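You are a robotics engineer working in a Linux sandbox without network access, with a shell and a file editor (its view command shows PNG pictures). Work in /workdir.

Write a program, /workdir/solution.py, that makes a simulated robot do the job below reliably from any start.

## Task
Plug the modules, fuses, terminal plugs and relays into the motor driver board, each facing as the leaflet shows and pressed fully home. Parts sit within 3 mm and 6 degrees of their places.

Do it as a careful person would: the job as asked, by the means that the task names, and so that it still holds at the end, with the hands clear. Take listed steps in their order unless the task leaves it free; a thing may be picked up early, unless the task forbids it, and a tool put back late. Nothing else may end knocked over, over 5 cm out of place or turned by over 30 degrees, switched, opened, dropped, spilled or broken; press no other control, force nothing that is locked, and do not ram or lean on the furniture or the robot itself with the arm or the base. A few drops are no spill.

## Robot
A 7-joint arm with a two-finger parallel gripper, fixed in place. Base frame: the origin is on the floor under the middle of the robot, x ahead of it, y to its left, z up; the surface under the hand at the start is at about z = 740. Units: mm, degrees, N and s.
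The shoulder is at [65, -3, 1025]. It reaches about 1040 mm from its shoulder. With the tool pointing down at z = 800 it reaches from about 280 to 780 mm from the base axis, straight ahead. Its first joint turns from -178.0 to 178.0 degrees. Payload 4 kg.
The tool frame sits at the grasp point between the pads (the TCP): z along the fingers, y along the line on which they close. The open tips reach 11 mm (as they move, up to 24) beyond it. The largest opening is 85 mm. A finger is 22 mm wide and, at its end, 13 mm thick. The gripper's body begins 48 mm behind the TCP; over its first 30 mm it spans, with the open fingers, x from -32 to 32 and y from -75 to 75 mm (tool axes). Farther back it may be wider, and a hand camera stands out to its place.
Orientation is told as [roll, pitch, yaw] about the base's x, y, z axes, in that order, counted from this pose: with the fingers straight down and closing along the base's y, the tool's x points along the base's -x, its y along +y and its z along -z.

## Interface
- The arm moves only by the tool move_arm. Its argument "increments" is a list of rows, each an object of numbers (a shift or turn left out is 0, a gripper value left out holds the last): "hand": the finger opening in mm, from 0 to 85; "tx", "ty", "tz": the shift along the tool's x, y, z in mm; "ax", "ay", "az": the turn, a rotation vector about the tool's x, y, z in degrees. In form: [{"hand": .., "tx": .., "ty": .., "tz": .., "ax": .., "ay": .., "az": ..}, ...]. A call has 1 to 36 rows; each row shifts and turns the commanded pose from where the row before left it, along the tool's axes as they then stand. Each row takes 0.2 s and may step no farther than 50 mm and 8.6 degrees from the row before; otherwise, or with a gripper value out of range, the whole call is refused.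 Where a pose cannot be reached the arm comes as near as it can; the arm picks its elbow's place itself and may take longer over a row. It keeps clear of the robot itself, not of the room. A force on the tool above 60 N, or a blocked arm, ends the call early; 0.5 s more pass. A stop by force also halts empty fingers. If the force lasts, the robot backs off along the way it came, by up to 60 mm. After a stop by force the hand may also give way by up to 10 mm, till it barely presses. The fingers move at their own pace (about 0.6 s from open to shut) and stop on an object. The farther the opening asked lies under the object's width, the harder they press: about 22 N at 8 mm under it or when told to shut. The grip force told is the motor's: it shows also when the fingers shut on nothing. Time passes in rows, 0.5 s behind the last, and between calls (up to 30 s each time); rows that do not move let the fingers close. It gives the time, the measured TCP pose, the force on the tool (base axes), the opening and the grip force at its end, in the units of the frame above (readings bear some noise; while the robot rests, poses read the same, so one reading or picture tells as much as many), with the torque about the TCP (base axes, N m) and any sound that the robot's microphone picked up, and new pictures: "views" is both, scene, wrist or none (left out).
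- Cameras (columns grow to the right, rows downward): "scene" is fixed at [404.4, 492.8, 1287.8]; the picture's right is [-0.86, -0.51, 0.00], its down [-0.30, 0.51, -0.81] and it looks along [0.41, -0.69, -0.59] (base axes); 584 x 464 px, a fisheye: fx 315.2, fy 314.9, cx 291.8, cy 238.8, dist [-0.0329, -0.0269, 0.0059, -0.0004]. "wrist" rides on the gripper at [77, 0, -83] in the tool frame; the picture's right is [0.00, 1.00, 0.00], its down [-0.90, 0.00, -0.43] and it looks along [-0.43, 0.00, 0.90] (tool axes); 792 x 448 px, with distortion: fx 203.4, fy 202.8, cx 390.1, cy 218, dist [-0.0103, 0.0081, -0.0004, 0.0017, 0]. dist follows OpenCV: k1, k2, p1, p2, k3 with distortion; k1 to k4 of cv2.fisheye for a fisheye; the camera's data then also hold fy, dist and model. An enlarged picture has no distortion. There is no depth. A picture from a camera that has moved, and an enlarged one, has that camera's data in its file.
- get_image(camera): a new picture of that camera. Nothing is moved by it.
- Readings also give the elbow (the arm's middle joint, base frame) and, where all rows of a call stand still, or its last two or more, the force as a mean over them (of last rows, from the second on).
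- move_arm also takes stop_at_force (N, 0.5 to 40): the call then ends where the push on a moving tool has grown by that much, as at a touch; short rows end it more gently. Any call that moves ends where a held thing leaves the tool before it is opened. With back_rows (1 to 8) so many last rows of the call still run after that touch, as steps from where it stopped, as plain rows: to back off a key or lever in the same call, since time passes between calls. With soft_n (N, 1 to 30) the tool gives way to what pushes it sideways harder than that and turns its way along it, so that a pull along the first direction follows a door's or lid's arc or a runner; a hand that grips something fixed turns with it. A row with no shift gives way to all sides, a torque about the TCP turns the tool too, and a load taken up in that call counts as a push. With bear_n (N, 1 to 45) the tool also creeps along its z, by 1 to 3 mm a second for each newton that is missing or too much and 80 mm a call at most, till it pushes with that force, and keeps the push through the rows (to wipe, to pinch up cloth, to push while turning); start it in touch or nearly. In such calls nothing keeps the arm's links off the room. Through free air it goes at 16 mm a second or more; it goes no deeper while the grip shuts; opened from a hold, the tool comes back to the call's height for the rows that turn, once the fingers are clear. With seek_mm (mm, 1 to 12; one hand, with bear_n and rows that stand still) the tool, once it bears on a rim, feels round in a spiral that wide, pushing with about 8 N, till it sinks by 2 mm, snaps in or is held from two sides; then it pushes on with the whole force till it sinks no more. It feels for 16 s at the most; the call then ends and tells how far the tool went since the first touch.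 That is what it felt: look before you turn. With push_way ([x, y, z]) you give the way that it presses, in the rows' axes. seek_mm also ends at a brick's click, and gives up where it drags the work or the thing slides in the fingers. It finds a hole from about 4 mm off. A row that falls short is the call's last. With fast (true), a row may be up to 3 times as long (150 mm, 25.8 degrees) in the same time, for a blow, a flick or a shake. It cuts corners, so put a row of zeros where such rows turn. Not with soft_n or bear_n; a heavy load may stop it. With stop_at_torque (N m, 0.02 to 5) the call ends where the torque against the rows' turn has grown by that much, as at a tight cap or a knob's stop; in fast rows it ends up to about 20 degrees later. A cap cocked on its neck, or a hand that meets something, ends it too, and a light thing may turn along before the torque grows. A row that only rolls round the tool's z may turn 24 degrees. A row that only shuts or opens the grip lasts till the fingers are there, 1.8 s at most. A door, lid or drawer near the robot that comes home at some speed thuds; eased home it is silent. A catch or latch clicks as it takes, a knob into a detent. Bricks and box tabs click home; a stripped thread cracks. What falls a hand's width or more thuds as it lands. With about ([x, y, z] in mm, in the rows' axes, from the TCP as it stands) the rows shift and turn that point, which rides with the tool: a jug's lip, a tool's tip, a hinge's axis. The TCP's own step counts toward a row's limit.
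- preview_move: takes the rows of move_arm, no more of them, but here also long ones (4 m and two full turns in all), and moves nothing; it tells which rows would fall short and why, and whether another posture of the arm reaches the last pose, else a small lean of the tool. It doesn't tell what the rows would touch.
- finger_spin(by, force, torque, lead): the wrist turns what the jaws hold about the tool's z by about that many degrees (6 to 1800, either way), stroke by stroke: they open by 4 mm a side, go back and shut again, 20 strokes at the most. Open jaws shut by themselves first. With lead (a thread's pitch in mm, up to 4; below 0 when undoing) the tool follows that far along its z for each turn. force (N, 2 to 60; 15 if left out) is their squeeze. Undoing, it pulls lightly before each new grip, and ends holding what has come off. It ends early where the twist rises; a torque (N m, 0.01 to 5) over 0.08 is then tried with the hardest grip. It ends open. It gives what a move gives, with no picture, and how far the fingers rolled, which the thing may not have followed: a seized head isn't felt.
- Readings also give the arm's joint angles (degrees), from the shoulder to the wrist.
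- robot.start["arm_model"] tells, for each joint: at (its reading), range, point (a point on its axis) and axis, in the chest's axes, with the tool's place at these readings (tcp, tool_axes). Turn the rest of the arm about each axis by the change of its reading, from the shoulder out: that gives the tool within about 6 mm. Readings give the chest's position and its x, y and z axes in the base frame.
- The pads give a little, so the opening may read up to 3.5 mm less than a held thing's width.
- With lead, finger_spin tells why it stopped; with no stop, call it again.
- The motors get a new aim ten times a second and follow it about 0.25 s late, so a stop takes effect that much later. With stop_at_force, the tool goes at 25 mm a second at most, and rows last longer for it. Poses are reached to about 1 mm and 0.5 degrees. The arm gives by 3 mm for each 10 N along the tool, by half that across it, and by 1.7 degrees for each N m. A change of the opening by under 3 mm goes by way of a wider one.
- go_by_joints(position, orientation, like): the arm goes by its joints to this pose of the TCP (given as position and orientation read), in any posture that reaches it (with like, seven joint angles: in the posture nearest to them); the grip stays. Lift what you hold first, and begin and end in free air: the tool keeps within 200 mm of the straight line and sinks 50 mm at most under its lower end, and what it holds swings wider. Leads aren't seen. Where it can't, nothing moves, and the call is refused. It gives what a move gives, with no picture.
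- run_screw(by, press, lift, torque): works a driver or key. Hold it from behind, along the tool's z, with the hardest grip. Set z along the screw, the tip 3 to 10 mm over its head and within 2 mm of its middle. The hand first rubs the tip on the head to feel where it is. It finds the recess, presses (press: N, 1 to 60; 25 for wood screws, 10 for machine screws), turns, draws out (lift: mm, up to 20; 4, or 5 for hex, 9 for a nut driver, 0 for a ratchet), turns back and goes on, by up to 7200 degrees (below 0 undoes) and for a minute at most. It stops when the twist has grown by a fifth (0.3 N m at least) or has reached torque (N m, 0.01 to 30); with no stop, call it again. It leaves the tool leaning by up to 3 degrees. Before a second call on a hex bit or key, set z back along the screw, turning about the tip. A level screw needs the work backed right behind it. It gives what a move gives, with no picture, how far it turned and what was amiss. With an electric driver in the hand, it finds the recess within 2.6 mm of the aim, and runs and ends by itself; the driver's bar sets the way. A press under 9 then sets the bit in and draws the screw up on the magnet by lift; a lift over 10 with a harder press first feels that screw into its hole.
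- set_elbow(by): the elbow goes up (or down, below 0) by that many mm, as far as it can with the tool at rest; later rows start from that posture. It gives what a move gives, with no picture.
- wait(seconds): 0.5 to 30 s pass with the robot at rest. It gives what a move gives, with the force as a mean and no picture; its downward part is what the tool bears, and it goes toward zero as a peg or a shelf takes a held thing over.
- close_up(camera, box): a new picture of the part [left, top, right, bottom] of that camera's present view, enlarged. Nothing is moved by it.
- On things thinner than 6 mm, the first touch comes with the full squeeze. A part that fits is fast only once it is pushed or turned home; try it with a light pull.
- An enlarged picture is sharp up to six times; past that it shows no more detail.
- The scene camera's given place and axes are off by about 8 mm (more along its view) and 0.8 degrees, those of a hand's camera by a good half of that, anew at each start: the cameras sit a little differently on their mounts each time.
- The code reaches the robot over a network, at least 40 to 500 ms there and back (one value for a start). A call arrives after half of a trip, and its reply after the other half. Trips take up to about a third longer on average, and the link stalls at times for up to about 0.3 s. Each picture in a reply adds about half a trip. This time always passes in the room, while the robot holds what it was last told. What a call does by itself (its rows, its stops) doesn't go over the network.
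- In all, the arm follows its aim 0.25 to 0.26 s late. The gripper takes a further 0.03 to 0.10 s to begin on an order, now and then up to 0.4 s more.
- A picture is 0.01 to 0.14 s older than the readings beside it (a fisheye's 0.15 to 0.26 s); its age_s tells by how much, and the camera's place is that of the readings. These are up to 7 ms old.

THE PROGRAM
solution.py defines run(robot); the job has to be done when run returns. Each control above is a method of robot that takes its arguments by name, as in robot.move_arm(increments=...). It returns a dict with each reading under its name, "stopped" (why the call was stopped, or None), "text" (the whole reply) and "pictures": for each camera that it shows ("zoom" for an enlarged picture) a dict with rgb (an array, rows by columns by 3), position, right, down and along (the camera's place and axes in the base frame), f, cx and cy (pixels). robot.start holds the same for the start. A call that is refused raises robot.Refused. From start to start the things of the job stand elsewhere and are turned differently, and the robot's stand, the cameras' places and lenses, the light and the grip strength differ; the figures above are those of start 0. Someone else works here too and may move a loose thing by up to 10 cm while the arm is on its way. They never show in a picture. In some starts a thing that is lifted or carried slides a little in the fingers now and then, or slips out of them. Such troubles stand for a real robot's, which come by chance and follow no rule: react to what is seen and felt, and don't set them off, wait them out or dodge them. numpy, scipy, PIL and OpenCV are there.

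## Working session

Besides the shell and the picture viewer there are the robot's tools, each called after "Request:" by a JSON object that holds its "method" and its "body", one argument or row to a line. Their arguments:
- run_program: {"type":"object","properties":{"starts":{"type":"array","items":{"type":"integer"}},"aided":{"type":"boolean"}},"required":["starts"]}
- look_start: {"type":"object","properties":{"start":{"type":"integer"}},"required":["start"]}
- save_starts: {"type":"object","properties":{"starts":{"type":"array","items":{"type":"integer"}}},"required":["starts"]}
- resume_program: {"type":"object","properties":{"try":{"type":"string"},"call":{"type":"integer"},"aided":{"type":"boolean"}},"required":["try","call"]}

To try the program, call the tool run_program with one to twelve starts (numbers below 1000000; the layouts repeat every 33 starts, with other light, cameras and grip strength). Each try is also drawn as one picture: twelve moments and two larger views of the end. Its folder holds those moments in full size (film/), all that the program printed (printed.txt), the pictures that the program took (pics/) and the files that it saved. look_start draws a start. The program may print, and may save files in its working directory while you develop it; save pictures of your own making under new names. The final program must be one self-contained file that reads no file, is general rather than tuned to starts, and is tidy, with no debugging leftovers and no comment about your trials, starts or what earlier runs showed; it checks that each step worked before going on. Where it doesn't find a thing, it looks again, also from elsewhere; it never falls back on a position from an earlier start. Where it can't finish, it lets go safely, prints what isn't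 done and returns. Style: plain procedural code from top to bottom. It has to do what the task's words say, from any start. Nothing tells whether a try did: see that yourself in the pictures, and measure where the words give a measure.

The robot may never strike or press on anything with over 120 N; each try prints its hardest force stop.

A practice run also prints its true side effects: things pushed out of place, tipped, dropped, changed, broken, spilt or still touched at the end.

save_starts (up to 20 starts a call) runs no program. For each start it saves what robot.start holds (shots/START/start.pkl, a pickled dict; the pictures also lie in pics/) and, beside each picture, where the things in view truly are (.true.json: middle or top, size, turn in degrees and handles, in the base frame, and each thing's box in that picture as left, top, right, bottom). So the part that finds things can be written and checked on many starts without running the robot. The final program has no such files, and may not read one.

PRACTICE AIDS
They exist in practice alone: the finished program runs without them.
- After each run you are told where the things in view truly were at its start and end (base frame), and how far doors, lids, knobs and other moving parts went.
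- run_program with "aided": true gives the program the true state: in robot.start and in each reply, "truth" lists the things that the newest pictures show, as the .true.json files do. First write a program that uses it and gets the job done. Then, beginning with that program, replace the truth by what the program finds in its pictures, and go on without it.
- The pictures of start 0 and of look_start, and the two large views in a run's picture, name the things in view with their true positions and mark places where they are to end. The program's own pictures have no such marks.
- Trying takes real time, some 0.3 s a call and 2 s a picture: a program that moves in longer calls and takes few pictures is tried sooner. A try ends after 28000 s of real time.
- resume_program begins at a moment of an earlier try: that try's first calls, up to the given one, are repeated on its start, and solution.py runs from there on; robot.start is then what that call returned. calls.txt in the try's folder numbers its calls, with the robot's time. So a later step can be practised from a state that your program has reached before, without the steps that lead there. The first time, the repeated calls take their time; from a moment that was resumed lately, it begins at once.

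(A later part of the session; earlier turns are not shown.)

```bash
cd /workdir; cat src/00*.py src/10*.py src/20*.py
```

```text
"""Plug the modules, fuses, terminal plugs and relays into the motor driver board.

The hand camera surveys the table and is calibrated on the board's print. Each part is then
located by fitting a box model to close views, gripped (and set down and gripped anew if it
lies awkwardly), measured in the fingers, felt into its socket, pressed home and inspected.
Units are mm, degrees and N. A pose is a 4 x 4 matrix in the robot's base frame.
"""
import itertools
from collections import Counter
from functools import lru_cache
from types import SimpleNamespace

import cv2
import numpy as np
from scipy.optimize import least_squares
from scipy.spatial import ConvexHull
from scipy.spatial.transform import Rotation

job = SimpleNamespace()  # the robot, its last readings and what is known of the table

# ---------------------------------------------------------------------------------------------
# What the things look like
# ---------------------------------------------------------------------------------------------

# Colours relative to the table top, in log units: mean (brightness, red - green, blue - green),
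# spread of these three, and how the last two follow the brightness.
COLOURS = {
    "table": (-0.08, 0.00, 0.00, 0.22, 0.020, 0.025, -0.04, 0.04),
    "tray": (-0.78, -0.09, 0.19, 0.22, 0.025, 0.030, -0.02, 0.04),
    "socket": (-1.00, -0.08, 0.17, 0.33, 0.040, 0.040, 0.00, 0.05),
    "board": (-0.85, -0.69, -0.13, 0.28, 0.170, 0.060, 0.64, 0.26),
    "plate": (-0.15, -0.09, 0.16, 0.32, 0.035, 0.030, 0.01, 0.08),
    "black": (-1.28, -0.04, 0.11, 0.33, 0.045, 0.075, -0.04, 0.10),
    "white": (0.27, -0.06, 0.12, 0.23, 0.025, 0.030, -0.04, 0.07),
    "orange": (-0.60, 0.43, -0.68, 0.35, 0.075, 0.230, -0.10, 0.28),
    "brown": (-0.44, 0.28, -0.40, 0.32, 0.065, 0.140, -0.10, 0.24),
    "red": (-0.61, 0.98, 0.07, 0.33, 0.250, 0.060, -0.44, 0.15),
    "grey": (-0.22, -0.08, 0.18, 0.32, 0.025, 0.030, -0.04, 0.07),
    "purple": (-1.00, 0.50, 1.00, 0.45, 0.170, 0.250, -0.14, -0.16),
    "green": (-0.64, -0.70, -0.34, 0.36, 0.140, 0.070, -0.05, 0.14),
    "gold": (-0.95, 0.14, -0.37, 0.45, 0.090, 0.250, -0.07, 0.04),
    "steel": (-0.10, -0.06, 0.12, 0.45, 0.055, 0.055, -0.04, 0.08),
}
COLOUR = {name: index for index, name in enumerate(COLOURS)}
ANY_COLOUR = len(COLOURS)


def box(x, y, length, width, low, high):
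    """The lowest and the highest corner of a box that is centred on (x, y)."""
    return [[x - length / 2, y - width / 2, low], [x + length / 2, y + width / 2, high]]


def corners(boxes):
    picks = np.array(list(itertools.product((0, 1), repeat=3)))
    return boxes[..., picks, np.arange(3)]


def model(pieces):
    """A model from (box, colour, edge radius) pieces; a radius of None marks unreliable edges."""
    boxes = np.array([piece[0] for piece in pieces], float)
    return SimpleNamespace(
        boxes=boxes,
        colours=np.array([COLOUR[piece[1]] for piece in pieces]),
        radii=np.array([np.nan if piece[2] is None else piece[2] for piece in pieces]),
        middle=(boxes[:, 0].min(0) + boxes[:, 1].max(0)) / 2)


def part_kind(sign, socket, grips, others, pieces, symmetric=False, press=None):
    """A kind of part. Its origin is where it meets the socket's top, its axes are the board's.

    Its sign is a colour and about how much of it shows from afar. The fingers may close on the
    `grips` boxes; with the `others` they make up its solid shape. `press` is the opening with
    which the fingertips press it home and the height at which they meet it.
    """
    kind = model(pieces)
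    (kind.colour, kind.area), kind.socket, kind.symmetric = sign, socket, symmetric
    kind.grips = np.array(grips, float)
    kind.solid = np.array(grips + others, float)
    kind.hull = corners(kind.solid).reshape(-1, 3)
    kind.pin_length = -kind.solid[:, 0, 2].min()
    kind.press = press or (0, kind.solid[:, 1, 2].max())
    return kind


def headers(count, spacing, height):
    """The solid pin rows and the visible pieces of a module's two pin headers."""
    rows = [box(0, y, count * 2.54 - 1.9, 0.64, -6, 0) for y in (-spacing, spacing)]
    pieces = [(box(0, y, count * 2.54, 2.5, 0, height), "black", 0) for y in (-spacing, spacing)]
    pieces += [(box((i - (count - 1) / 2) * 2.54, y, 0.64, 0.64, -6, 0), "gold", None)
               for y in (-spacing, spacing) for i in range(count)]
    return rows, pieces


def processor():
    rows, pieces = headers(15, 7.62, 2.4)
    pieces += [(box(0, 0, 45, 18, 2.4, 3.8), "white", 0),
               (box(19, 0, 8.9, 7.7, 3.8, 7.75), "grey", 0.4),
               (box(-17.5, 0, 5.6, 7.2, 3.8, 6.4), "black", 0.3),
               (box(-8, 0, 3.3, 5.7, 3.8, 5.9), "red", 0.3),
               (box(3, 0, 7.5, 2.5, 3.8, 4.8), "black", None),
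               (box(3, 0, 2.5, 7.5, 3.8, 4.8), "black", None),
               (box(3, 0, 5, 5, 3.8, 4.8), "black", None)]
    return part_kind(("white", 730), "processor", [box(0, 0, 45, 18, 0, 4)],
                     rows + [box(19, 0, 7, 7.7, 4, 7.8), box(-13, 0, 14, 7, 4, 6.3)], pieces,
                     press=(10, 3.8))


DIGITS = np.array([(x, 0, 11.55) for x in (-18.6, -6.87, 4.87, 16.6)])
DOT = np.array([5.55, -6.7, 0])  # from the middle of a digit; only the dots show the facing


def display():
    rows, pieces = headers(6, 7.62, 3)
    body = box(0, 0, 49.9, 18.9, 3, 11.5)
    pieces.append((body, "black", 0))
    for x in DIGITS[:, 0]:
        pieces += [(box(x, y, 5, 1.3, 11.5, 11.55), "white", 0) for y in (-6.6, 0, 6.6)]
        pieces += [(box(x + dx, y, 1.3, 5, 11.5, 11.55), "white", 0)
                   for dx in (-3.3, 3.3) for y in (-3.3, 3.3)]
        pieces.append((box(x + DOT[0], DOT[1], 1.6, 1.6, 11.5, 11.55), "white", None))
    return part_kind(("black", 600), "display", [body], rows + [box(0, 0, 15.2, 17.7, 0, 3)], pieces)


def driver():
    rows, pieces = headers(8, 6.35, 2.4)
    heat_sink = box(2.5, 0, 11.5, 9.5, 4, 16.3)
    pieces += [(box(0, 0, 20.3, 15.35, 2.4, 4), "purple", 0), (heat_sink, "purple", 0),
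               (box(-7, 0, 3.3, 3.3, 4, 5.4), "white", None)]
    return part_kind(("purple", 330), "driver", [heat_sink, box(0, 0, 20.3, 15.35, 0, 4)], rows,
                     pieces)


def fuse(colour):
    pieces = [(box(0, 0, 18.35, 3.85, 0, 10.2), colour, 0.4),
              (box(0, 0, 18.95, 5.1, 10.2, 12.3), colour, 0.4)]
    pieces += [(box(x, 0, 5.1, 0.8, -6.4, 0), "steel", 0) for x in (-4.65, 4.65)]
    return part_kind((colour, 265), "fuse", [box(0, 0, 18.7, 4, 0, 12.3)],
                     [box(0, 0, 18.7, 5.1, 10.2, 12.3), box(0, 0, 14.4, 0.8, -6.5, 0)],
                     pieces, symmetric=True)


def plug(ways, socket):
    body = box(0, -2.05, ways * 5.06, 13.9, 0, 11.95)
    shank = box(0, 0, ways * 5.08 - 0.85, 6.55, -8, 0)
    pieces = [(body, "green", 0.7), (shank, "green", 0.2)]
    for x in (np.arange(ways) - (ways - 1) / 2) * 5.08:
        pieces += [(box(x, -9, 3.2, 0.2, 3, 8), "black", 0),
                   (box(x, -0.8, 2.5, 2.5, 11.95, 12.2), "steel", None)]
    return part_kind(("green", 113 * ways), socket, [body], [shank], pieces)


def relay():
    pieces = [(box(0, 0, 21.35, 27.75, 3.55, 34.9), "orange", 0.9),
              (box(0, 0, 21.25, 27.7, 0, 3.55), "black", 0),
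              (box(0, 9, 18.1, 6.8, 34.9, 34.92), "white", 0)]
    pieces += [(box(x, y, 3.9, 0.8, -7, 0), "steel", 0)
               for x, y in ((-5.6, -8), (0, -8), (5.6, -8), (-2.8, 8), (2.8, 8))]
    return part_kind(("orange", 800), "relay", [box(0, 0, 21.5, 27.8, 0, 35)],
                     [box(0, -8, 15, 0.8, -7, 0), box(0, 8, 9.5, 0.8, -7, 0)], pieces)


KINDS = {
    "processor module": processor(), "display module": display(), "stepper driver": driver(),
    "grey fuse": fuse("grey"), "brown fuse": fuse("brown"), "red fuse": fuse("red"),
    "wide plug": plug(4, "wide"), "narrow plug": plug(2, "narrow"), "relay": relay(),
}

# The board's frame: origin in the middle of its top face, x along its print, y towards the relays.
# The places are in the order of the leaflet's steps.
PLACES = [
    ("PROCESSOR", "processor module", 55, -4), ("DISPLAY", "display module", 55, 56),
    ("DRIVER 1", "stepper driver", -105, -4), ("DRIVER 2", "stepper driver", -55, -4),
    ("DRIVER 3", "stepper driver", -5, -4),
    ("FUSE 2 A", "grey fuse", 115, 56), ("FUSE 5 A", "brown fuse", 115, -4),
    ("FUSE 10 A", "red fuse", 115, -58),
    ("MOTOR 1", "wide plug", -105, -58), ("MOTOR 2", "wide plug", -55, -58),
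    ("MOTOR 3", "wide plug", -5, -58), ("12 V IN", "narrow plug", 55, -58),
    ("RELAY 1", "relay", -105, 56), ("RELAY 2", "relay", -55, 56), ("RELAY 3", "relay", -5, 56),
]
# Length, width and height of each socket, then length and width of the outline printed round it.
SOCKETS = {
    "processor": (42.55, 20.5, 8.5, 46.14, 24.14), "display": (20, 20.5, 8.5, 23.7, 24.13),
    "driver": (24.5, 18, 8.5, 28.16, 21.8), "fuse": (22, 8, 11, 25.56, 11.73),
    "wide": (24.5, 11.5, 11, 28.12, 15.3), "narrow": (14.5, 11.5, 11, 18.1, 15.3),
    "relay": (24, 30, 12, 27.67, 33.9),
}
# The empty holders on the two trays beside the board.
HOLDERS = [
    ("relay", -315, 55), ("driver", -270, 55), ("processor", -210, 55), ("driver", -315, 0),
    ("fuse", -270, 0), ("relay", -225, 0), ("fuse", -315, -55), ("wide", -270, -55),
    ("narrow", -225, -55), ("display", 235, 55), ("relay", 310, 55), ("driver", 220, 0),
    ("wide", 310, 0), ("wide", 220, -55), ("fuse", 285, -55),
]
BOARD_HEIGHT = 13.6
TABLE_GUESS = 740.0
TALLEST_PART = 45  # over the table; the hand travels above this, in case a part has been moved


def fixture():
    """The board on its base plate with the trays beside it, lowest pieces first."""
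    low, deck = -BOARD_HEIGHT, 4 - BOARD_HEIGHT
    pieces = [(box(-270, 0, 190, 170, low, deck), "tray", None),
              (box(265, 0, 160, 170, low, deck), "tray", None),
              (box(0, 0, 310, 192, low, deck), "plate", None),
              (box(0, 0, 280, 180, -1.6, 0), "board", None)]
    pieces += [(box(x, y, 7, 7, deck, deck + 0.5), "steel", None)
               for x in (-358.5, -181, 191, 338.5) for y in (-79, 79)]
    pieces += [(box(x, y, *SOCKETS[socket][:2], deck, deck + 10.2), "socket", None)
               for socket, x, y in HOLDERS]
    pieces += [(box(x, 22, 7, 7, 0, 6.5), "steel", None) for x in (-130, -80, -30)]
    for _, name, x, y in PLACES:
        length, width, height = SOCKETS[KINDS[name].socket][:3]
        colour = "green" if KINDS[name].colour == "green" else "socket"
        pieces.append((box(x, y, length, width, 0, height), colour, None))
    return model(pieces)


FIXTURE = fixture()

# The leaflet's frame: origin in the middle of its foot edge, y to its back.
LEAFLET_WIDTH, LEAFLET_LENGTH, LEAFLET_LEAN, LEAFLET_DEPTH = 420, 297, 27, 193

# The hand, in tool axes; the fingers come on top of these boxes.
FINGER_WIDTH, FINGER_THICKNESS, FINGER_LENGTH = 22, 13, 38
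HAND = np.array([
    box(0, 0, 16, 150, -92, -30), box(0, 0, 64, 150, -78, -48), box(0, 0, 80, 80, -340, -78),
    box(-41, 0, 28, 38, -120, -82), box(63, 0, 50, 34, -120, -80), box(93, 0, 10, 34, -112, -90),
    box(60, 0, 44, 90, -160, -130)], float)

# The arm: upper arm, forearm and wrist-to-TCP lengths, and joint limits less a margin.
UPPER_ARM, FOREARM, WRIST = 420.8, 314.4, 309.5
JOINT_LIMITS = np.array([170, 120, 170, 141, 168, 113, 166])


# ---------------------------------------------------------------------------------------------
# Poses, rays, collisions and reach
# ---------------------------------------------------------------------------------------------

UP = np.array([0.0, 0.0, 1.0])
TOOL_DOWN = np.diag([-1.0, 1.0, -1.0])


def turn(axis, degrees):
    """The rotation matrix (or stack of them) about the x, y or z axis."""
    vector = np.radians(np.asarray(degrees, float))[..., None] * np.eye(3)["xyz".index(axis)]
    return Rotation.from_rotvec(vector).as_matrix()


def make_pose(axes=np.eye(3), position=(0, 0, 0)):
    axes, position = np.asarray(axes, float), np.asarray(position, float)
    pose = np.zeros(np.broadcast_shapes(axes.shape[:-2], position.shape[:-1]) + (4, 4))
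    pose[..., :3, :3], pose[..., :3, 3], pose[..., 3, 3] = axes, position, 1
    return pose


def inverse(pose):
    axes = np.swapaxes(pose[..., :3, :3], -1, -2)
    return make_pose(axes, -(axes @ pose[..., :3, 3:])[..., 0])


def shifted(pose, offset):
    return make_pose(pose[..., :3, :3], pose[..., :3, 3] + offset)


def place(pose, points):
    """Points given in a pose's frame, in the base frame."""
    return points @ pose[:3, :3].T + pose[:3, 3]


def place_many(poses, points):
    return points @ np.swapaxes(poses[:, :3, :3], 1, 2) + poses[:, None, :3, 3]


def twisted(pose, pivot, twist):
    """A pose turned about its own point `pivot` by twist[:3] (radians), then shifted by twist[3:]."""
    axes = Rotation.from_rotvec(twist[..., :3]).as_matrix() @ pose[..., :3, :3]
    return make_pose(axes, pose[..., :3, 3] + (pose[..., :3, :3] - axes) @ pivot + twist[..., 3:])


def difference(pose, other, pivot=np.zeros(3)):
    """The twist that takes `pose` to `other`."""
    rotation = Rotation.from_matrix(other[:3, :3] @ pose[:3, :3].T).as_rotvec()
    return np.r_[rotation, place(other, pivot) - place(pose, pivot)]


def apart(pose, other, pivot=np.zeros(3)):
    """The distance and the angle between two poses."""
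    twist = difference(pose, other, pivot)
    return np.linalg.norm(twist[3:]), np.degrees(np.linalg.norm(twist[:3]))


def unit(vectors):
    return vectors / np.maximum(np.linalg.norm(vectors, axis=-1, keepdims=True), 1e-9)


def levelled(pose, pivot, down):
    """A pose tipped about its own point `pivot` until its own direction `down` points down."""
    axis = np.cross(pose[:3, :3] @ down, -UP)
    angle = np.arctan2(np.linalg.norm(axis), -(pose[:3, :3] @ down)[2])
    return twisted(pose, pivot, np.r_[unit(axis + [1e-7, 0, 0]) * angle, 0, 0, 0])


def filling(boxes, spacing):
    """Points that fill the boxes, their faces included."""
    spans = [[np.linspace(a, b, int((b - a) / spacing) + 2) for a, b in zip(*ends)] for ends in boxes]
    return np.array([point for span in spans for point in itertools.product(*span)])


def cast(boxes, origin, rays):
    """Where rays first meet the boxes: distance in ray lengths, box (-1 for none), face axis."""
    steps = (1 / np.where(abs(rays) < 1e-9, 1e-9, rays)).astype(np.float32)
    origin = np.broadcast_to(origin, rays.shape).astype(np.float32)
    boxes = boxes.astype(np.float32)
    entries, leave = [], np.inf
    for axis in range(3):
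        low = (boxes[:, 0, axis] - origin[:, axis, None]) * steps[:, axis, None]
        high = (boxes[:, 1, axis] - origin[:, axis, None]) * steps[:, axis, None]
        entries.append(np.minimum(low, high))
        leave = np.minimum(leave, np.maximum(low, high))
    enter = np.maximum(np.maximum(entries[0], entries[1]), entries[2])
    enter[(enter > leave) | (leave < 0)] = np.inf
    rows, first = np.arange(len(rays)), enter.argmin(1)
    distance = enter[rows, first]
    face = np.argmax([entry[rows, first] for entry in entries], axis=0)
    return distance, np.where(np.isfinite(distance), first, -1), face


def hidden(bodies, eye, points):
    """Which points lie behind one of the (pose, boxes) bodies, seen from `eye`."""
    behind = np.zeros(len(points), bool)
    for pose, boxes in bodies:
        back = inverse(pose)
        origin = place(back, eye)
        rays = place(back, points) - origin
        behind |= (1 - cast(boxes, origin, rays)[0]) * np.linalg.norm(rays, axis=1) > 0.8
    return behind


def oriented(poses, boxes):
    """Centres, axes and half sizes of boxes (B, or P x B) at P poses, as flat arrays."""
    poses = poses.reshape(-1, 4, 4)
    boxes = np.broadcast_to(boxes, (len(poses),) + boxes.shape[-3:])
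    centres = np.einsum("pij,pbj->pbi", poses[:, :3, :3], boxes.mean(2)) + poses[:, None, :3, 3]
    halves = (boxes[:, :, 1] - boxes[:, :, 0]) / 2
    axes = np.repeat(poses[:, :3, :3], boxes.shape[1], axis=0)
    return centres.reshape(-1, 3), axes, halves.reshape(-1, 3)


def clearance(poses, boxes, bodies, enough=6.0):
    """For each pose, the least gap (up to `enough`) between its boxes and the (pose, boxes) bodies."""
    centres, axes, halves = oriented(poses, boxes)
    extents = np.einsum("nij,nj->ni", abs(axes), halves) + enough
    low, high = (centres - extents).T.copy(), (centres + extents).T.copy()
    lowest, highest = low.min(1), high.max(1)
    gaps = np.full(len(centres), float(enough))
    following, last = [1, 2, 0], [2, 0, 1]
    for body in bodies:
        for centre, frame, half in zip(*oriented(*body)):
            start, end = centre - abs(frame) @ half, centre + abs(frame) @ half
            if (start > highest).any() or (end < lowest).any():
                continue
            near = np.flatnonzero(((low < end[:, None]) & (high > start[:, None])).all(0))
            if not len(near):
                continue
            own = halves[near]
            cos = np.swapaxes(axes[near], 1, 2) @ frame
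            size = abs(cos)
            offset = np.einsum("nji,nj->ni", axes[near], centre - centres[near])
            own_faces = abs(offset) - own - size @ half
            its_faces = (abs(np.einsum("nij,ni->nj", cos, offset)) - half
                         - np.einsum("nij,ni->nj", size, own))
            crossings = (abs(offset[:, last, None] * cos[:, following]
                             - offset[:, following, None] * cos[:, last])
                         - own[:, following, None] * size[:, last]
                         - own[:, last, None] * size[:, following]
                         - half[following] * size[:, :, last] - half[last] * size[:, :, following])
            sines = np.sqrt(np.maximum(1 - cos ** 2, 1e-9))
            crossings = np.where(sines > 0.1, crossings / sines, -np.inf)
            gap = np.max([own_faces.max(1), its_faces.max(1), crossings.max((1, 2))], axis=0)
            gaps[near] = np.minimum(gaps[near], gap)
    return gaps.reshape(-1, boxes.shape[-3]).min(1)


def tip_reach(opening):
    """How far the fingertips stand beyond the TCP; they swing out as the fingers shut."""
    return 24 - 57.15 + np.sqrt(57.15 ** 2 - (np.asarray(opening) / 2 - 5) ** 2)


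def finger_boxes(inner, outer):
    """The room that the two fingers take between two openings (arrays give one pair for each)."""
    inner, outer = np.broadcast_arrays(np.asarray(inner, float), np.asarray(outer, float))
    side = np.full(inner.shape, FINGER_WIDTH / 2)
    back, tip = tip_reach(outer) - FINGER_LENGTH, tip_reach(inner)
    near, far = inner / 2, outer / 2 + FINGER_THICKNESS
    boxes = np.array([[[-side, near, back], [side, far, tip]],
                      [[-side, -far, back], [side, -near, tip]]])
    return np.moveaxis(boxes, (0, 1, 2), (-3, -2, -1))


def hand_boxes(opening):
    """The hand behind its fingers."""
    knuckles = box(0, 0, 38, opening + 64, -48, tip_reach(opening) - 34)
    return np.r_[[knuckles], HAND]


def joint_angles(poses, roll):
    """Joint angles for TCP poses with the upper arm rolled by `roll`, and which are within limits."""
    axes = poses[:, :3, :3]
    roll = np.broadcast_to(np.asarray(roll, float), len(poses))
    wrist = poses[:, :3, 3] - WRIST * axes[:, :, 2] - job.shoulder
    cosine = ((wrist ** 2).sum(1) - UPPER_ARM ** 2 - FOREARM ** 2) / (2 * UPPER_ARM * FOREARM)
    elbow = np.degrees(np.arccos(np.clip(cosine, -1, 1)))
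    forearm = turn("z", -roll) @ turn("y", elbow)
    arm = UPPER_ARM * UP + FOREARM * forearm[:, :, 2]
    spare = wrist[:, 0] ** 2 + wrist[:, 1] ** 2 - arm[:, 1] ** 2
    radius = np.sqrt(np.maximum(spare, 1))
    pan = np.degrees(np.arctan2(wrist[:, 1], wrist[:, 0]) - np.arctan2(arm[:, 1], radius))
    lift = np.degrees(np.arctan2(radius, wrist[:, 2]) - np.arctan2(arm[:, 0], arm[:, 2]))
    rest = np.swapaxes(turn("z", pan) @ turn("y", lift) @ forearm, 1, 2) @ axes @ turn("z", 180)
    angles = np.c_[pan, lift, roll, elbow,
                   -np.degrees(np.arctan2(rest[:, 1, 2], rest[:, 0, 2])),
                   np.degrees(np.arccos(np.clip(rest[:, 2, 2], -1, 1))),
                   -np.degrees(np.arctan2(rest[:, 2, 1], -rest[:, 2, 0]))]
    fine = (abs(angles) < JOINT_LIMITS).all(1) & (elbow > 18) & (spare > 130 ** 2)
    return angles, fine & (angles[:, 5] > 12)


def posture(poses):
    """The easiest joint angles for each TCP pose, and their strain (infinite if out of reach)."""
    best, strain = np.zeros((len(poses), 7)), np.full(len(poses), np.inf)
    for roll in (0, 30, -30, 55, -55):
        todo = np.flatnonzero(strain > abs(roll) / 30)
        if not len(todo):
            break
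        angles, fine = joint_angles(poses[todo], roll)
        room = np.c_[JOINT_LIMITS - abs(angles), angles[:, 3] - 18, angles[:, 5] - 12].min(1)
        cost = np.where(fine, abs(roll) / 30 + np.clip(1 - room / 12, 0, 1), np.inf)
        better = cost < strain[todo]
        best[todo[better]], strain[todo[better]] = angles[better], cost[better]
    return best, strain


@lru_cache(maxsize=None)
def rests(name):
    """The ways in which a part can lie: its direction that points down, and the tip it takes to fall."""
    kind = KINDS[name]
    volumes = np.prod(kind.solid[:, 1] - kind.solid[:, 0], axis=1)
    weight = volumes @ kind.solid.mean(1) / volumes.sum()
    found = []
    for plane in np.unique(ConvexHull(kind.hull).equations.round(6), axis=0):
        down, across = plane[:3], np.linalg.svd(plane[None, :3])[2][1:]
        feet = kind.hull[abs(kind.hull @ down + plane[3]) < 0.01]
        margin = -ConvexHull((feet - weight) @ across.T).equations[:, 2].max()
        if margin > 0:
            found.append((down, np.degrees(np.arctan2(margin, -plane[3] - weight @ down))))
    return found


def rest_of(name, pose):
    """The number of the way to lie that is nearest to a pose."""
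    return int(np.argmin([pose[2, :3] @ down for down, _ in rests(name)]))


@lru_cache(maxsize=None)
def relief():
    """The fixture's height over the table in millimetre cells, with the board in the middle."""
    heights = np.zeros((241, 801), np.float32)
    for low, high in FIXTURE.boxes:
        left, near, right, far = np.round(np.r_[low[:2] + [401, 121], high[:2] + [400, 120]]).astype(int)
        heights[near:far, left:right] = high[2] + BOARD_HEIGHT
    return heights


def lookup(image, pixels):
    """The image's values at the nearest pixels."""
    columns = np.clip(pixels[..., 0] + 0.5, 0, image.shape[1] - 1).astype(int)
    rows = np.clip(pixels[..., 1] + 0.5, 0, image.shape[0] - 1).astype(int)
    return image[rows, columns]


def above_ground(points):
    """How high points are over the table or the fixture."""
    cells = place(inverse(job.board), points)[..., :2] + [400, 120]
    return points[..., 2] - job.table - lookup(relief(), cells)


def table_body(raised=0):
    return make_pose(), np.array([box(600, 0, 1600, 2400, job.table - 100, job.table + raised)])


def leaflet_bodies():
    """The leaning sheet and the stand behind it."""
    sheet = box(0, 6, LEAFLET_WIDTH + 8, 20, 0, LEAFLET_LENGTH + 4)
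    stand = box(0, LEAFLET_DEPTH / 2, LEAFLET_WIDTH + 8, LEAFLET_DEPTH + 4, 0, 5)
    return [(job.leaflet @ make_pose(turn("x", -LEAFLET_LEAN)), np.array([sheet])),
            (job.leaflet, np.array([stand]))]


def part_body(part):
    return part.pose, KINDS[part.name].solid


def middle_of(part):
    return place(part.pose, KINDS[part.name].middle)


def surroundings(but=None):
    """All that the hand must keep clear of, as (pose, boxes) bodies."""
    bodies = [table_body()]
    if job.board is not None:
        bodies.append((job.board, FIXTURE.boxes))
    if job.leaflet is not None:
        bodies += leaflet_bodies()
    return bodies + [part_body(part) for part in job.loose + job.fitted if part is not but]cat: 'src/00*.py': No such file or directory
```

```bash
cd /workdir; cat src/30*.py
```

```text
# ---------------------------------------------------------------------------------------------
# Pictures, and fitting models to them
# ---------------------------------------------------------------------------------------------

PALETTE = np.array(list(COLOURS.values()), np.float32)
CLEAR_LEAD = 70  # the lead in merit at which a fit is trusted to face the right way
NEAR_REACHES, FAR_REACHES = (10, 7, 5, 3, 3), (26, 18, 12, 7, 5, 3, 3)  # pixels to search for edges


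def mounted(camera, error):
    """A camera pose corrected by the error of its mount (rotation vector, shift)."""
    return camera @ make_pose(Rotation.from_rotvec(error[:3]).as_matrix(), error[3:])


def camera_pose(picture):
    axes = np.array([picture["right"], picture["down"], picture["along"]]).T
    return make_pose(Rotation.from_matrix(axes).as_matrix(), picture["position"])


def make_view(picture):
    told = camera_pose(picture)
    return SimpleNamespace(
        rgb=cv2.GaussianBlur(np.asarray(picture["rgb"], np.float32), (0, 0), 0.6),
        told=told, camera=mounted(told, job.mount_error), focal=float(picture["f"]),
        centre=np.array([picture["cx"], picture["cy"]], float),
        tool=job.tool, opening=job.reading["opening"], backdrop=None)


def look(point, span):
    """An enlarged picture of the hand camera round a point, `span` mm high."""
    lens = job.lens
    x, y, depth = place(inverse(job.tool @ job.mount), np.asarray(point, float))
    zoom = np.clip(lens.size[1] * depth / (lens.focal * span), 1, 6)
    half = lens.size / (2 * zoom)
    middle = np.clip(lens.centre + lens.focal * np.array([x, y]) / depth, half, lens.size - half)
    frame = [int(round(value)) for value in np.r_[middle - half, middle + half]]
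    reply = job.robot.close_up(camera="wrist", box=frame)
    return make_view(reply["pictures"]["zoom"])


def project(view, points, camera=None):
    camera = view.camera if camera is None else camera
    local = (points - camera[:3, 3]) @ camera[:3, :3]
    return local[..., :2] / np.maximum(local[..., 2:], 1) * view.focal + view.centre


def pixel_rays(view, pixels):
    """Rays through pixels, each as long as one unit of depth."""
    local = np.c_[(pixels - view.centre) / view.focal, np.ones(len(pixels))]
    return local @ view.camera[:3, :3].T


def on_level(view, pixels, height):
    rays, eye = pixel_rays(view, pixels), view.camera[:3, 3]
    return eye + rays * (height - eye[2]) / np.minimum(rays[:, 2:], -1e-3)


def pixels_per_mm(view, point):
    return view.focal / max(place(inverse(view.camera), point)[2], 20)


def inside(view, pixels, margin=0):
    size = np.array(view.rgb.shape[1::-1])
    return ((pixels >= margin) & (pixels <= size - 1 - margin)).all(-1)


def tones(rgb):
    """Brightness, red - green and blue - green, in log units relative to the table top."""
    logs = np.log((rgb + 8) / (job.table_colour + 8)).astype(np.float32)
    return logs.mean(-1), logs[..., 0] - logs[..., 1], logs[..., 2] - logs[..., 1]


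def likeness(tone, colour):
    """The log likelihood of tones under a colour (or an array of colours), floored at zero."""
    model_ = np.moveaxis(PALETTE[np.minimum(colour, ANY_COLOUR - 1)], -1, 0)
    bright = tone[0] - model_[0]
    distance = ((bright / model_[3]) ** 2
                + ((tone[1] - model_[1] - model_[6] * bright) / model_[4]) ** 2
                + ((tone[2] - model_[2] - model_[7] * bright) / model_[5]) ** 2)
    density = 4 / (model_[3] * model_[4] * model_[5]) * (1 + distance / 6) ** -4.5
    return np.log1p(density)


def paint_backdrop(view, but=None):
    """Note for each pixel the colour expected there without the part `but`."""
    view.backdrop = np.full(view.rgb.shape[:2], COLOUR["table"], np.uint8)
    shapes = []
    if job.leaflet is not None:
        shapes.append((np.vstack([place(pose, corners(boxes[0]))
                                  for pose, boxes in leaflet_bodies()]), ANY_COLOUR))
    if job.board is not None:
        shapes += zip(place(job.board, corners(FIXTURE.boxes)), FIXTURE.colours)
    others = [part for part in job.loose + job.fitted if part is not but]
    for part in others:
        shapes += [(points, ANY_COLOUR) for points in place(part.pose, corners(part_body(part)[1]))]
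    fingers = finger_boxes(view.opening, view.opening)
    links = fingers + [[-4, -4, -22], [4, 4, -32]]
    shapes += [(points, ANY_COLOUR) for points in place(view.tool, corners(np.r_[fingers, links]))]
    for points, colour in shapes:
        if place(inverse(view.camera), points)[:, 2].max() > 20:
            outline = cv2.convexHull(np.clip(project(view, points), -3e4, 3e4).astype(np.int32))
            cv2.fillConvexPoly(view.backdrop, outline, int(colour))
    view.blockers = [part_body(part) for part in others] + [(view.tool, fingers)]
    if job.board is not None:
        view.blockers.append((job.board, FIXTURE.boxes))


def evidence(view, colours, slack, shrink=1):
    """For each colour a map of how much better it explains the pixels than the backdrop does.

    The backdrop may be off by `slack` pixels; the maps are smaller by the factor `shrink`.
    """
    size = (view.rgb.shape[1] // shrink, view.rgb.shape[0] // shrink)
    rgb = view.rgb[:size[1] * shrink, :size[0] * shrink]
    tone = tones(cv2.resize(rgb, size, interpolation=cv2.INTER_AREA))
    backdrop = view.backdrop[shrink // 2::shrink, shrink // 2::shrink][:size[1], :size[0]]
    kernel = np.ones((2 * int(round(slack / shrink)) + 1,) * 2, np.uint8)
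    expected, shaded = np.zeros((2,) + backdrop.shape, np.float32)
    for colour in np.unique(backdrop[backdrop != ANY_COLOUR]):
        where = cv2.dilate((backdrop == colour).astype(np.uint8), kernel) > 0
        bright, *hue = (values[where] for values in tone)
        expected[where] = np.maximum(expected[where], likeness([bright, *hue], colour))
        lit = np.maximum(bright, PALETTE[colour, 0])
        shaded[where] = np.maximum(shaded[where], likeness([lit, *hue], colour))
    maps = {}
    for colour in colours:
        own = likeness(tone, colour)
        most = np.clip(own - shaded, 0, 2.2) + 0.8  # what may be a shadow counts for little
        maps[colour] = np.clip(own - expected, -3, most) * (backdrop != ANY_COLOUR)
    return maps


@lru_cache(maxsize=None)
def silhouettes(name):
    """What a kind of part shows to each of many directions: sample points, colours and area."""
    kind, count, samples = KINDS[name], 500, 200
    heights = 1 - (2 * np.arange(count) + 1) / count
    angles = np.arange(count) * np.pi * (3 - np.sqrt(5))
    directions = np.c_[np.c_[np.cos(angles), np.sin(angles)] * np.sqrt(1 - heights ** 2)[:, None],
                       heights]
    lattice = (np.arange(700)[:, None] * np.array([0.7548777, 0.5698403]) + 0.5) % 1
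    hull = corners(kind.boxes).reshape(-1, 3)
    points, colours, areas = [], [], []
    for direction in directions:
        across = unit(np.eye(3)[0] - direction[0] * direction)
        plane = np.array([across, np.cross(direction, across)])
        low, span = (hull @ plane.T).min(0), np.ptp(hull @ plane.T, axis=0)
        origins = (low + lattice * span) @ plane + 100 * direction
        distance, piece, _ = cast(kind.boxes, origins, np.tile(-direction, (len(origins), 1)))
        hits = np.flatnonzero(piece >= 0)
        areas.append(span.prod() * len(hits) / len(origins))
        hits = np.resize(hits, samples)
        points.append(origins[hits] - distance[hits, None] * direction)
        colours.append(kind.colours[piece[hits]])
    return directions, np.array(points, np.float32), np.array(colours), np.array(areas)


def rough_scorer(name, views, point, slack=0.0):
    """A function that scores many poses of a part by the colours within `slack` mm of their own."""
    kind = KINDS[name]
    directions, points, colours, areas = silhouettes(name)
    shades, layers = np.unique(colours, return_inverse=True)
    layers = layers.reshape(colours.shape)
    body = edge_points(kind.grips, 9)[0]
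    prepared = []
    for view in views:
        scale = pixels_per_mm(view, point)
        shrink = max(1, int(scale / 2.2))
        maps = evidence(view, shades, 0.8 * scale, shrink)
        kernel = np.ones((2 * int(round(slack * scale / shrink)) + 1,) * 2, np.uint8)
        stack = np.array([np.pad(cv2.GaussianBlur(cv2.dilate(maps[shade], kernel), (0, 0),
                                                  (0.45 + slack / 2) * scale / shrink), 1)
                          for shade in shades])
        lens = np.diag([view.focal / shrink, view.focal / shrink, 1])
        lens[:2, 2] = (view.centre + 0.5) / shrink + 1
        prepared.append((view.camera[:3, 3], lens @ inverse(view.camera)[:3], stack))

    def score(poses):
        middles = poses[:, :3, :3] @ kind.middle + poses[:, :3, 3]
        total = np.zeros(len(poses))
        for eye, projection, stack in prepared:
            side = (np.einsum("pji,pj->pi", poses[:, :3, :3], eye - middles) @ directions.T).argmax(1)
            matrix = (projection @ poses).astype(np.float32)
            image = matrix[:, :, :3] @ np.swapaxes(points[side], 1, 2) + matrix[:, :, 3:]
            columns = np.clip(image[:, 0] / image[:, 2], 0, stack.shape[2] - 1).astype(int)
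            rows = np.clip(image[:, 1] / image[:, 2], 0, stack.shape[1] - 1).astype(int)
            total += stack[layers[side], rows, columns].mean(1) * areas[side]
        lowest = np.minimum((poses[:, 2, :3] @ kind.hull.T).min(1) + poses[:, 2, 3] - job.table,
                            above_ground(place_many(poses, body)).min(1))
        return total / len(views) + 40 * np.minimum(lowest + 1.5, 0)

    return score


def climb(score, poses, pivot, stages, freedom=np.eye(6)):
    """Improve poses by random steps; a stage is (poses kept, rounds, turn, shift).

    The columns of `freedom` are the twists that the steps are made of.
    """
    values = score(poses)
    for keep, rounds, angle, shift in stages:
        order = np.argsort(-values)[:keep]
        poses, values = poses[order], values[order]
        rows, tries = np.arange(len(poses)), 8
        for _ in range(rounds):
            steps = job.random.normal(size=(len(poses) * tries, 6))
            steps *= np.repeat([np.radians(angle), shift], 3)
            steps *= job.random.uniform(0.2, 1, (len(steps), 1))
            trials = twisted(np.repeat(poses, tries, axis=0), pivot, steps @ freedom.T)
            scores = score(trials)
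            best = rows * tries + scores.reshape(-1, tries).argmax(1)
            better = scores[best] > values
            poses[better], values[better] = trials[best[better]], scores[best[better]]
    order = np.argsort(-values)
    return poses[order], values[order]


def edge_points(boxes, spacing):
    """Points along the longer edges of boxes, with each one's box and the direction of its edge."""
    points, owners, directions = [], [], []
    for owner, (low, high) in enumerate(boxes):
        for axis in np.flatnonzero(high - low > 1.5):
            length = high[axis] - low[axis] - 1
            count = max(1, int(length / spacing))
            values = [[a, b] if b - a > 0.1 else [b] for a, b in zip(low, high)]
            values[axis] = low[axis] + 0.5 + length * (np.arange(count) + 0.5) / count
            for point in itertools.product(*values):
                points.append(point)
                owners.append(owner)
                directions.append(np.eye(3)[axis])
    return np.array(points), np.array(owners), np.array(directions)


@lru_cache(maxsize=None)
def part_edges(name):
    kind = KINDS[name]
    sharp = np.flatnonzero(np.isfinite(kind.radii))
    points, owners, along = edge_points(kind.boxes[sharp], 1.4 if name == "relay" else 1.0)
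    return points, sharp[owners], along


def image_normals(view, points, along):
    """The pixels of edge points, and the normals of the edges in the picture."""
    pixels = project(view, points)
    tangents = unit(project(view, points + 0.1 * along) - pixels)
    return pixels, np.c_[tangents[:, 1], -tangents[:, 0]]


def profiles(image, pixels, normals, reach):
    """The image's values on short lines across edges."""
    steps = np.arange(-reach, reach + 1)[None, :, None]
    total = 0
    for aside in (-1.5, 0, 1.5):
        starts = pixels + aside * np.c_[-normals[:, 1], normals[:, 0]]
        grid = (starts[:, None] + steps * normals[:, None]).astype(np.float32)
        total = total + cv2.remap(image, grid[..., 0], grid[..., 1], cv2.INTER_LINEAR,
                                  borderMode=cv2.BORDER_REPLICATE)
    return total / 3


def best_peaks(signal, merit):
    """For each row, the peak of `signal` with most merit: its offset from the middle, and that merit."""
    peaks = (signal[:, 1:-1] >= signal[:, :-2]) & (signal[:, 1:-1] >= signal[:, 2:])
    merit = peaks * merit[:, 1:-1]
    rows, index = np.arange(len(signal)), merit.argmax(1) + 1
    before, at, after = signal[rows, index - 1], signal[rows, index], signal[rows, index + 1]
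    fraction = np.clip(0.5 * (before - after) / np.minimum(before - 2 * at + after, -1e-6), -1, 1)
    return index + fraction - (signal.shape[1] - 1) / 2, merit.max(1)


def find_edges(name, pose, view, reach):
    """Match a part's visible edges in a view: their points, normals, pixel offsets and weights."""
    kind = KINDS[name]
    local, owners, along = part_edges(name)
    eye = view.camera[:3, 3]
    origin = place(inverse(pose), eye)
    rays = local - origin
    ranges = np.linalg.norm(rays, axis=1)
    crosswise = np.cross(unit(rays), along)
    seen = (1 - np.minimum(cast(kind.boxes, origin, rays)[0], 1)) * ranges < 0.15
    seen &= np.linalg.norm(crosswise, axis=1) > 0.25
    seen &= inside(view, project(view, place(pose, local)), reach + 5)
    seen[seen] = ~hidden(view.blockers, eye, place(pose, local[seen]))
    points, owners, crosswise = place(pose, local[seen]), owners[seen], unit(crosswise[seen])
    pixels, normals = image_normals(view, points, along[seen] @ pose[:3, :3].T)
    pieces, faces, colours = [], [], []
    for side in (-1, 1):
        rays = pixel_rays(view, pixels + 1.2 * side * normals) @ pose[:3, :3]
        _, piece, face = cast(kind.boxes, origin, rays)
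        behind = lookup(view.backdrop, pixels + 4 * side * normals)
        pieces.append(piece)
        faces.append(face)
        colours.append(np.where(piece >= 0, kind.colours[piece], behind))
    outline = (pieces[0] < 0) != (pieces[1] < 0)
    crease = (faces[0] != faces[1]) & (kind.radii[owners] < 0.3) & (pieces[0] >= 0)
    keep = outline | crease | (colours[0] != colours[1])
    if not keep.any():
        return points[keep], normals[keep], np.zeros(0), np.zeros(0)
    lines = profiles(view.rgb, pixels[keep], normals[keep], reach + 3)
    slope = np.linalg.norm(lines[:, 4:-2] - lines[:, 2:-4], axis=2)
    contrast = np.linalg.norm(np.log((lines[:, 4:-2] + 15) / (lines[:, 2:-4] + 15)), axis=2)
    tone = tones(lines)
    first, second = (np.where(colour[keep, None] == ANY_COLOUR, 2.5,
                              likeness(tone, colour[keep, None])) for colour in colours)
    first_better = np.clip(first - second, -2, 2)
    step = (first_better[:, :-6] + first_better[:, 1:-5]
            - first_better[:, 5:-1] - first_better[:, 6:])
    nearness = np.exp(-0.5 * (np.arange(-reach, reach + 1) / (0.7 * reach)) ** 2)
    offsets, merit = best_peaks(slope, np.minimum(contrast, 0.4) * nearness / (1 + np.exp(-step / 2)))
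    rounded = (kind.radii[owners] * (abs(crosswise).sum(1) - 1) * view.focal / ranges[seen]
               * ((pieces[0] == owners).astype(int) - (pieces[1] == owners)))
    weights = np.clip((merit - 0.02) / 0.1, 0, 1)
    return points[keep], normals[keep], offsets + rounded[keep], weights


def fit_edges(name, pose, views, reaches=NEAR_REACHES, prior=None):
    """Refine a pose on the edges in the views; also gives the share of the edges that agree.

    A prior is a pose and the stiffness (6 x 6) with which the fit is drawn towards it.
    """
    middle = KINDS[name].middle
    anchor, stiffness = prior or (pose, np.diag([10.0] * 3 + [0.05] * 3))
    agreement = 0.0
    for reach in reaches:
        rows, offsets, weights = [], [], []
        for view in views:
            points, normals, offset, weight = find_edges(name, pose, view, reach)
            local = place(inverse(view.camera), points)
            gradient = np.c_[normals, -(normals * local[:, :2]).sum(1) / local[:, 2]]
            gradient = (gradient * view.focal / local[:, 2:]) @ view.camera[:3, :3].T
            rows.append(np.c_[np.cross(points - place(pose, middle), gradient), gradient])
            offsets.append(offset)
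            weights.append(weight)
        rows, offsets, weights = np.vstack(rows), np.concatenate(offsets), np.concatenate(weights)
        if len(rows) < 10:
            return pose, 0.0
        pull, twist = difference(pose, anchor, middle), np.zeros(6)
        for tolerance in np.geomspace(reach / 2, max(0.7, reach / 5), 5):
            trust = 0.2 * weights / (1 + ((offsets - rows @ twist) / tolerance) ** 2)
            twist = np.linalg.solve(rows.T @ (rows * trust[:, None]) + stiffness,
                                    rows.T @ (trust * offsets) + stiffness @ pull)
        pose = twisted(pose, middle, twist)
        agreement = np.mean((abs(offsets - rows @ twist) < 1.2) & (weights > 0.1))
    return pose, agreement


def fine_scores(name, poses, views):
    """For each pose, the colour evidence summed over the area that it shows, and that area."""
    kind = KINDS[name]
    scores, areas = np.zeros(len(poses)), np.zeros(len(poses))
    for view in views:
        scale = pixels_per_mm(view, place(poses[0], kind.middle))
        maps = evidence(view, np.unique(kind.colours), 0.6 * scale)
        eye, stride = view.camera[:3, 3], max(1, int(scale * 0.45))
        for index, pose in enumerate(poses):
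            outline = project(view, place(pose, corners(kind.boxes).reshape(-1, 3)))
            low, high = (np.clip(bound, 0, np.array(view.rgb.shape[1::-1]) - 1).astype(int)
                         for bound in (outline.min(0), outline.max(0)))
            low -= low % stride
            pixels = np.mgrid[low[0]:high[0] + 1:stride, low[1]:high[1] + 1:stride].reshape(2, -1).T
            rays = pixel_rays(view, pixels)
            depth, piece, _ = cast(kind.boxes, place(inverse(pose), eye), rays @ pose[:3, :3])
            shown = piece >= 0
            shown[shown] = ~hidden(view.blockers, eye, eye + rays[shown] * depth[shown, None])
            cell = (stride / scale) ** 2 / len(views)
            for colour, values in maps.items():
                mine = pixels[shown & (kind.colours[piece] == colour)]
                scores[index] += values[mine[:, 1], mine[:, 0]].sum() * cell
            areas[index] += shown.sum() * cell
    return scores, areas


def distinct(name, poses, count):
    """The first `count` poses that differ from one another."""
    kind, chosen = KINDS[name], []
    half_turn = make_pose(turn("z", 180))
    for pose in poses:
        twins = chosen + [other @ half_turn for other in chosen if kind.symmetric]
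        gaps = [apart(pose, other, kind.middle) for other in twins]
        if all(distance > 4 or angle > 20 for distance, angle in gaps):
            chosen.append(pose)
        if len(chosen) == count:
            break
    return chosen


def dots_shown(pose, views):
    """From 1 if a display's dots are where this pose has them to -1 if they are opposite."""
    contrasts = [0.0]
    for view in views:
        eye = view.camera[:3, 3]
        points = place(pose, np.r_[DIGITS + DOT, DIGITS - DOT, DIGITS, DIGITS + [0, 3.3, 0]])
        pixels = project(view, points)
        seen = (inside(view, pixels, 2) & ~hidden(view.blockers, eye, points)).reshape(4, -1).all(0)
        if seen.any() and unit(eye - pose[:3, 3]) @ pose[:3, 2] > 0.3:
            dot, opposite, bar, gap = lookup(view.rgb, pixels).mean(1).reshape(4, -1)[:, seen].mean(1)
            if bar > 1.15 * gap + 4:
                contrasts.append(np.clip((dot - opposite) / (bar - gap), -1, 1))
    return max(contrasts) + min(contrasts)


def rate_fits(name, fits, views):
    """The (pose, agreement) fits with how well their colours match and their merits, best first."""
    scores, areas = fine_scores(name, [pose for pose, _ in fits], views)
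    rated = []
    for (pose, agreement), score, area in zip(fits, scores, areas):
        merit = score + 0.5 * areas.max() * agreement
        if name == "display module":
            merit += 250 * dots_shown(pose, views)
        rated.append(SimpleNamespace(name=name, pose=pose, agreement=agreement, merit=merit,
                                     match=score / max(area, 1)))
    return sorted(rated, key=lambda fit: -fit.merit)


def half_turned(name, pose):
    """The poses in which a part has about the same outline, but faces the other way."""
    kind = KINDS[name]
    pivots = [kind.middle, kind.grips[0].mean(0)] + [DIGITS.mean(0)] * (name == "display module")
    return [pose @ make_pose(turn("z", 180), 2 * pivot * [1, 1, 0])
            for pivot in np.unique(np.round(pivots, 1) * [1, 1, 0], axis=0)]


def facing_lead(fit, views):
    """How much more merit a fit has than the same part facing the other way."""
    if KINDS[fit.name].symmetric:
        return CLEAR_LEAD
    twins = [fit_edges(fit.name, pose, views) for pose in half_turned(fit.name, fit.pose)]
    rated = rate_fits(fit.name, [(fit.pose, fit.agreement)] + twins, views)
    own = next(other.merit for other in rated if other.pose is fit.pose)
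    return own - max(other.merit for other in rated if other.pose is not fit.pose)


def best_fit(name, poses, views):
    """Refine candidate poses and give the best, with its lead over those that differ from it."""
    fits = [fit_edges(name, pose, views) for pose in poses]
    fits += [fit_edges(name, pose, views, FAR_REACHES) for pose, agreement in fits[:3]
             if agreement < 0.6]
    if not KINDS[name].symmetric:
        fits += [fit_edges(name, pose, views)
                 for pose in half_turned(name, rate_fits(name, fits, views)[0].pose)]
    best, *others = rate_fits(name, fits, views)
    rivals = [fit.merit for fit in others if len(distinct(name, [best.pose, fit.pose], 2)) > 1]
    best.lead = best.merit - max(rivals, default=-1e3)
    return best


def settle(fit, views):
    """Lay a fitted part flat on its support, if it nearly is and the views bear that out."""
    kind = KINDS[fit.name]
    down, _ = rests(fit.name)[rest_of(fit.name, fit.pose)]
    pose = levelled(fit.pose, kind.middle, down)
    gap = above_ground(place(pose, edge_points(kind.solid, 2)[0])).min()
    if apart(pose, fit.pose)[1] < 25 and abs(gap) < 2.5:
        pose = shifted(pose, -gap * UP)
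        stiffness = np.diag([1e6, 1e6, 10, 0.05, 0.05, 300])
        pose, agreement = fit_edges(fit.name, pose, views, (7, 5, 3, 3), (pose, stiffness))
        if agreement > 0.85 * fit.agreement:
            fit.pose, fit.agreement = pose, agreement
    return fit


def search_pose(name, views, point, spread, guesses=()):
    """The best pose of a part that lies in any way within about `spread` mm of a point."""
    middle = KINDS[name].middle
    quarter_turns = Rotation.create_group("O").as_matrix()
    level = turn("z", job.random.uniform(0, 360, 2400)) @ np.tile(quarter_turns, (100, 1, 1))
    axes = np.r_[level, Rotation.from_quat(job.random.normal(size=(2400, 4))).as_matrix()]
    points = point + job.random.normal(size=(len(axes), 3)) * spread * np.array([1, 1, 0.6])
    poses, _ = climb(rough_scorer(name, views, point, 1.0), make_pose(axes, points - axes @ middle),
                     middle, [(300, 2, 14, 4), (150, 3, 10, 3)])
    score = rough_scorer(name, views, point)
    poses, _ = climb(score, poses, middle, [(120, 3, 10, 2), (40, 8, 6, 1.2)])
    seeds = np.array(distinct(name, poses, 2))
    flips = make_pose(quarter_turns, middle - quarter_turns @ middle)
    poses, _ = climb(score, np.r_[poses[:10], (seeds[:, None] @ flips).reshape(-1, 4, 4)], middle,
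                     [(58, 6, 6, 2), (30, 10, 4, 0.9), (20, 10, 2, 0.4)])
    return settle(best_fit(name, [*guesses, *distinct(name, poses, 5)], views), views)
```

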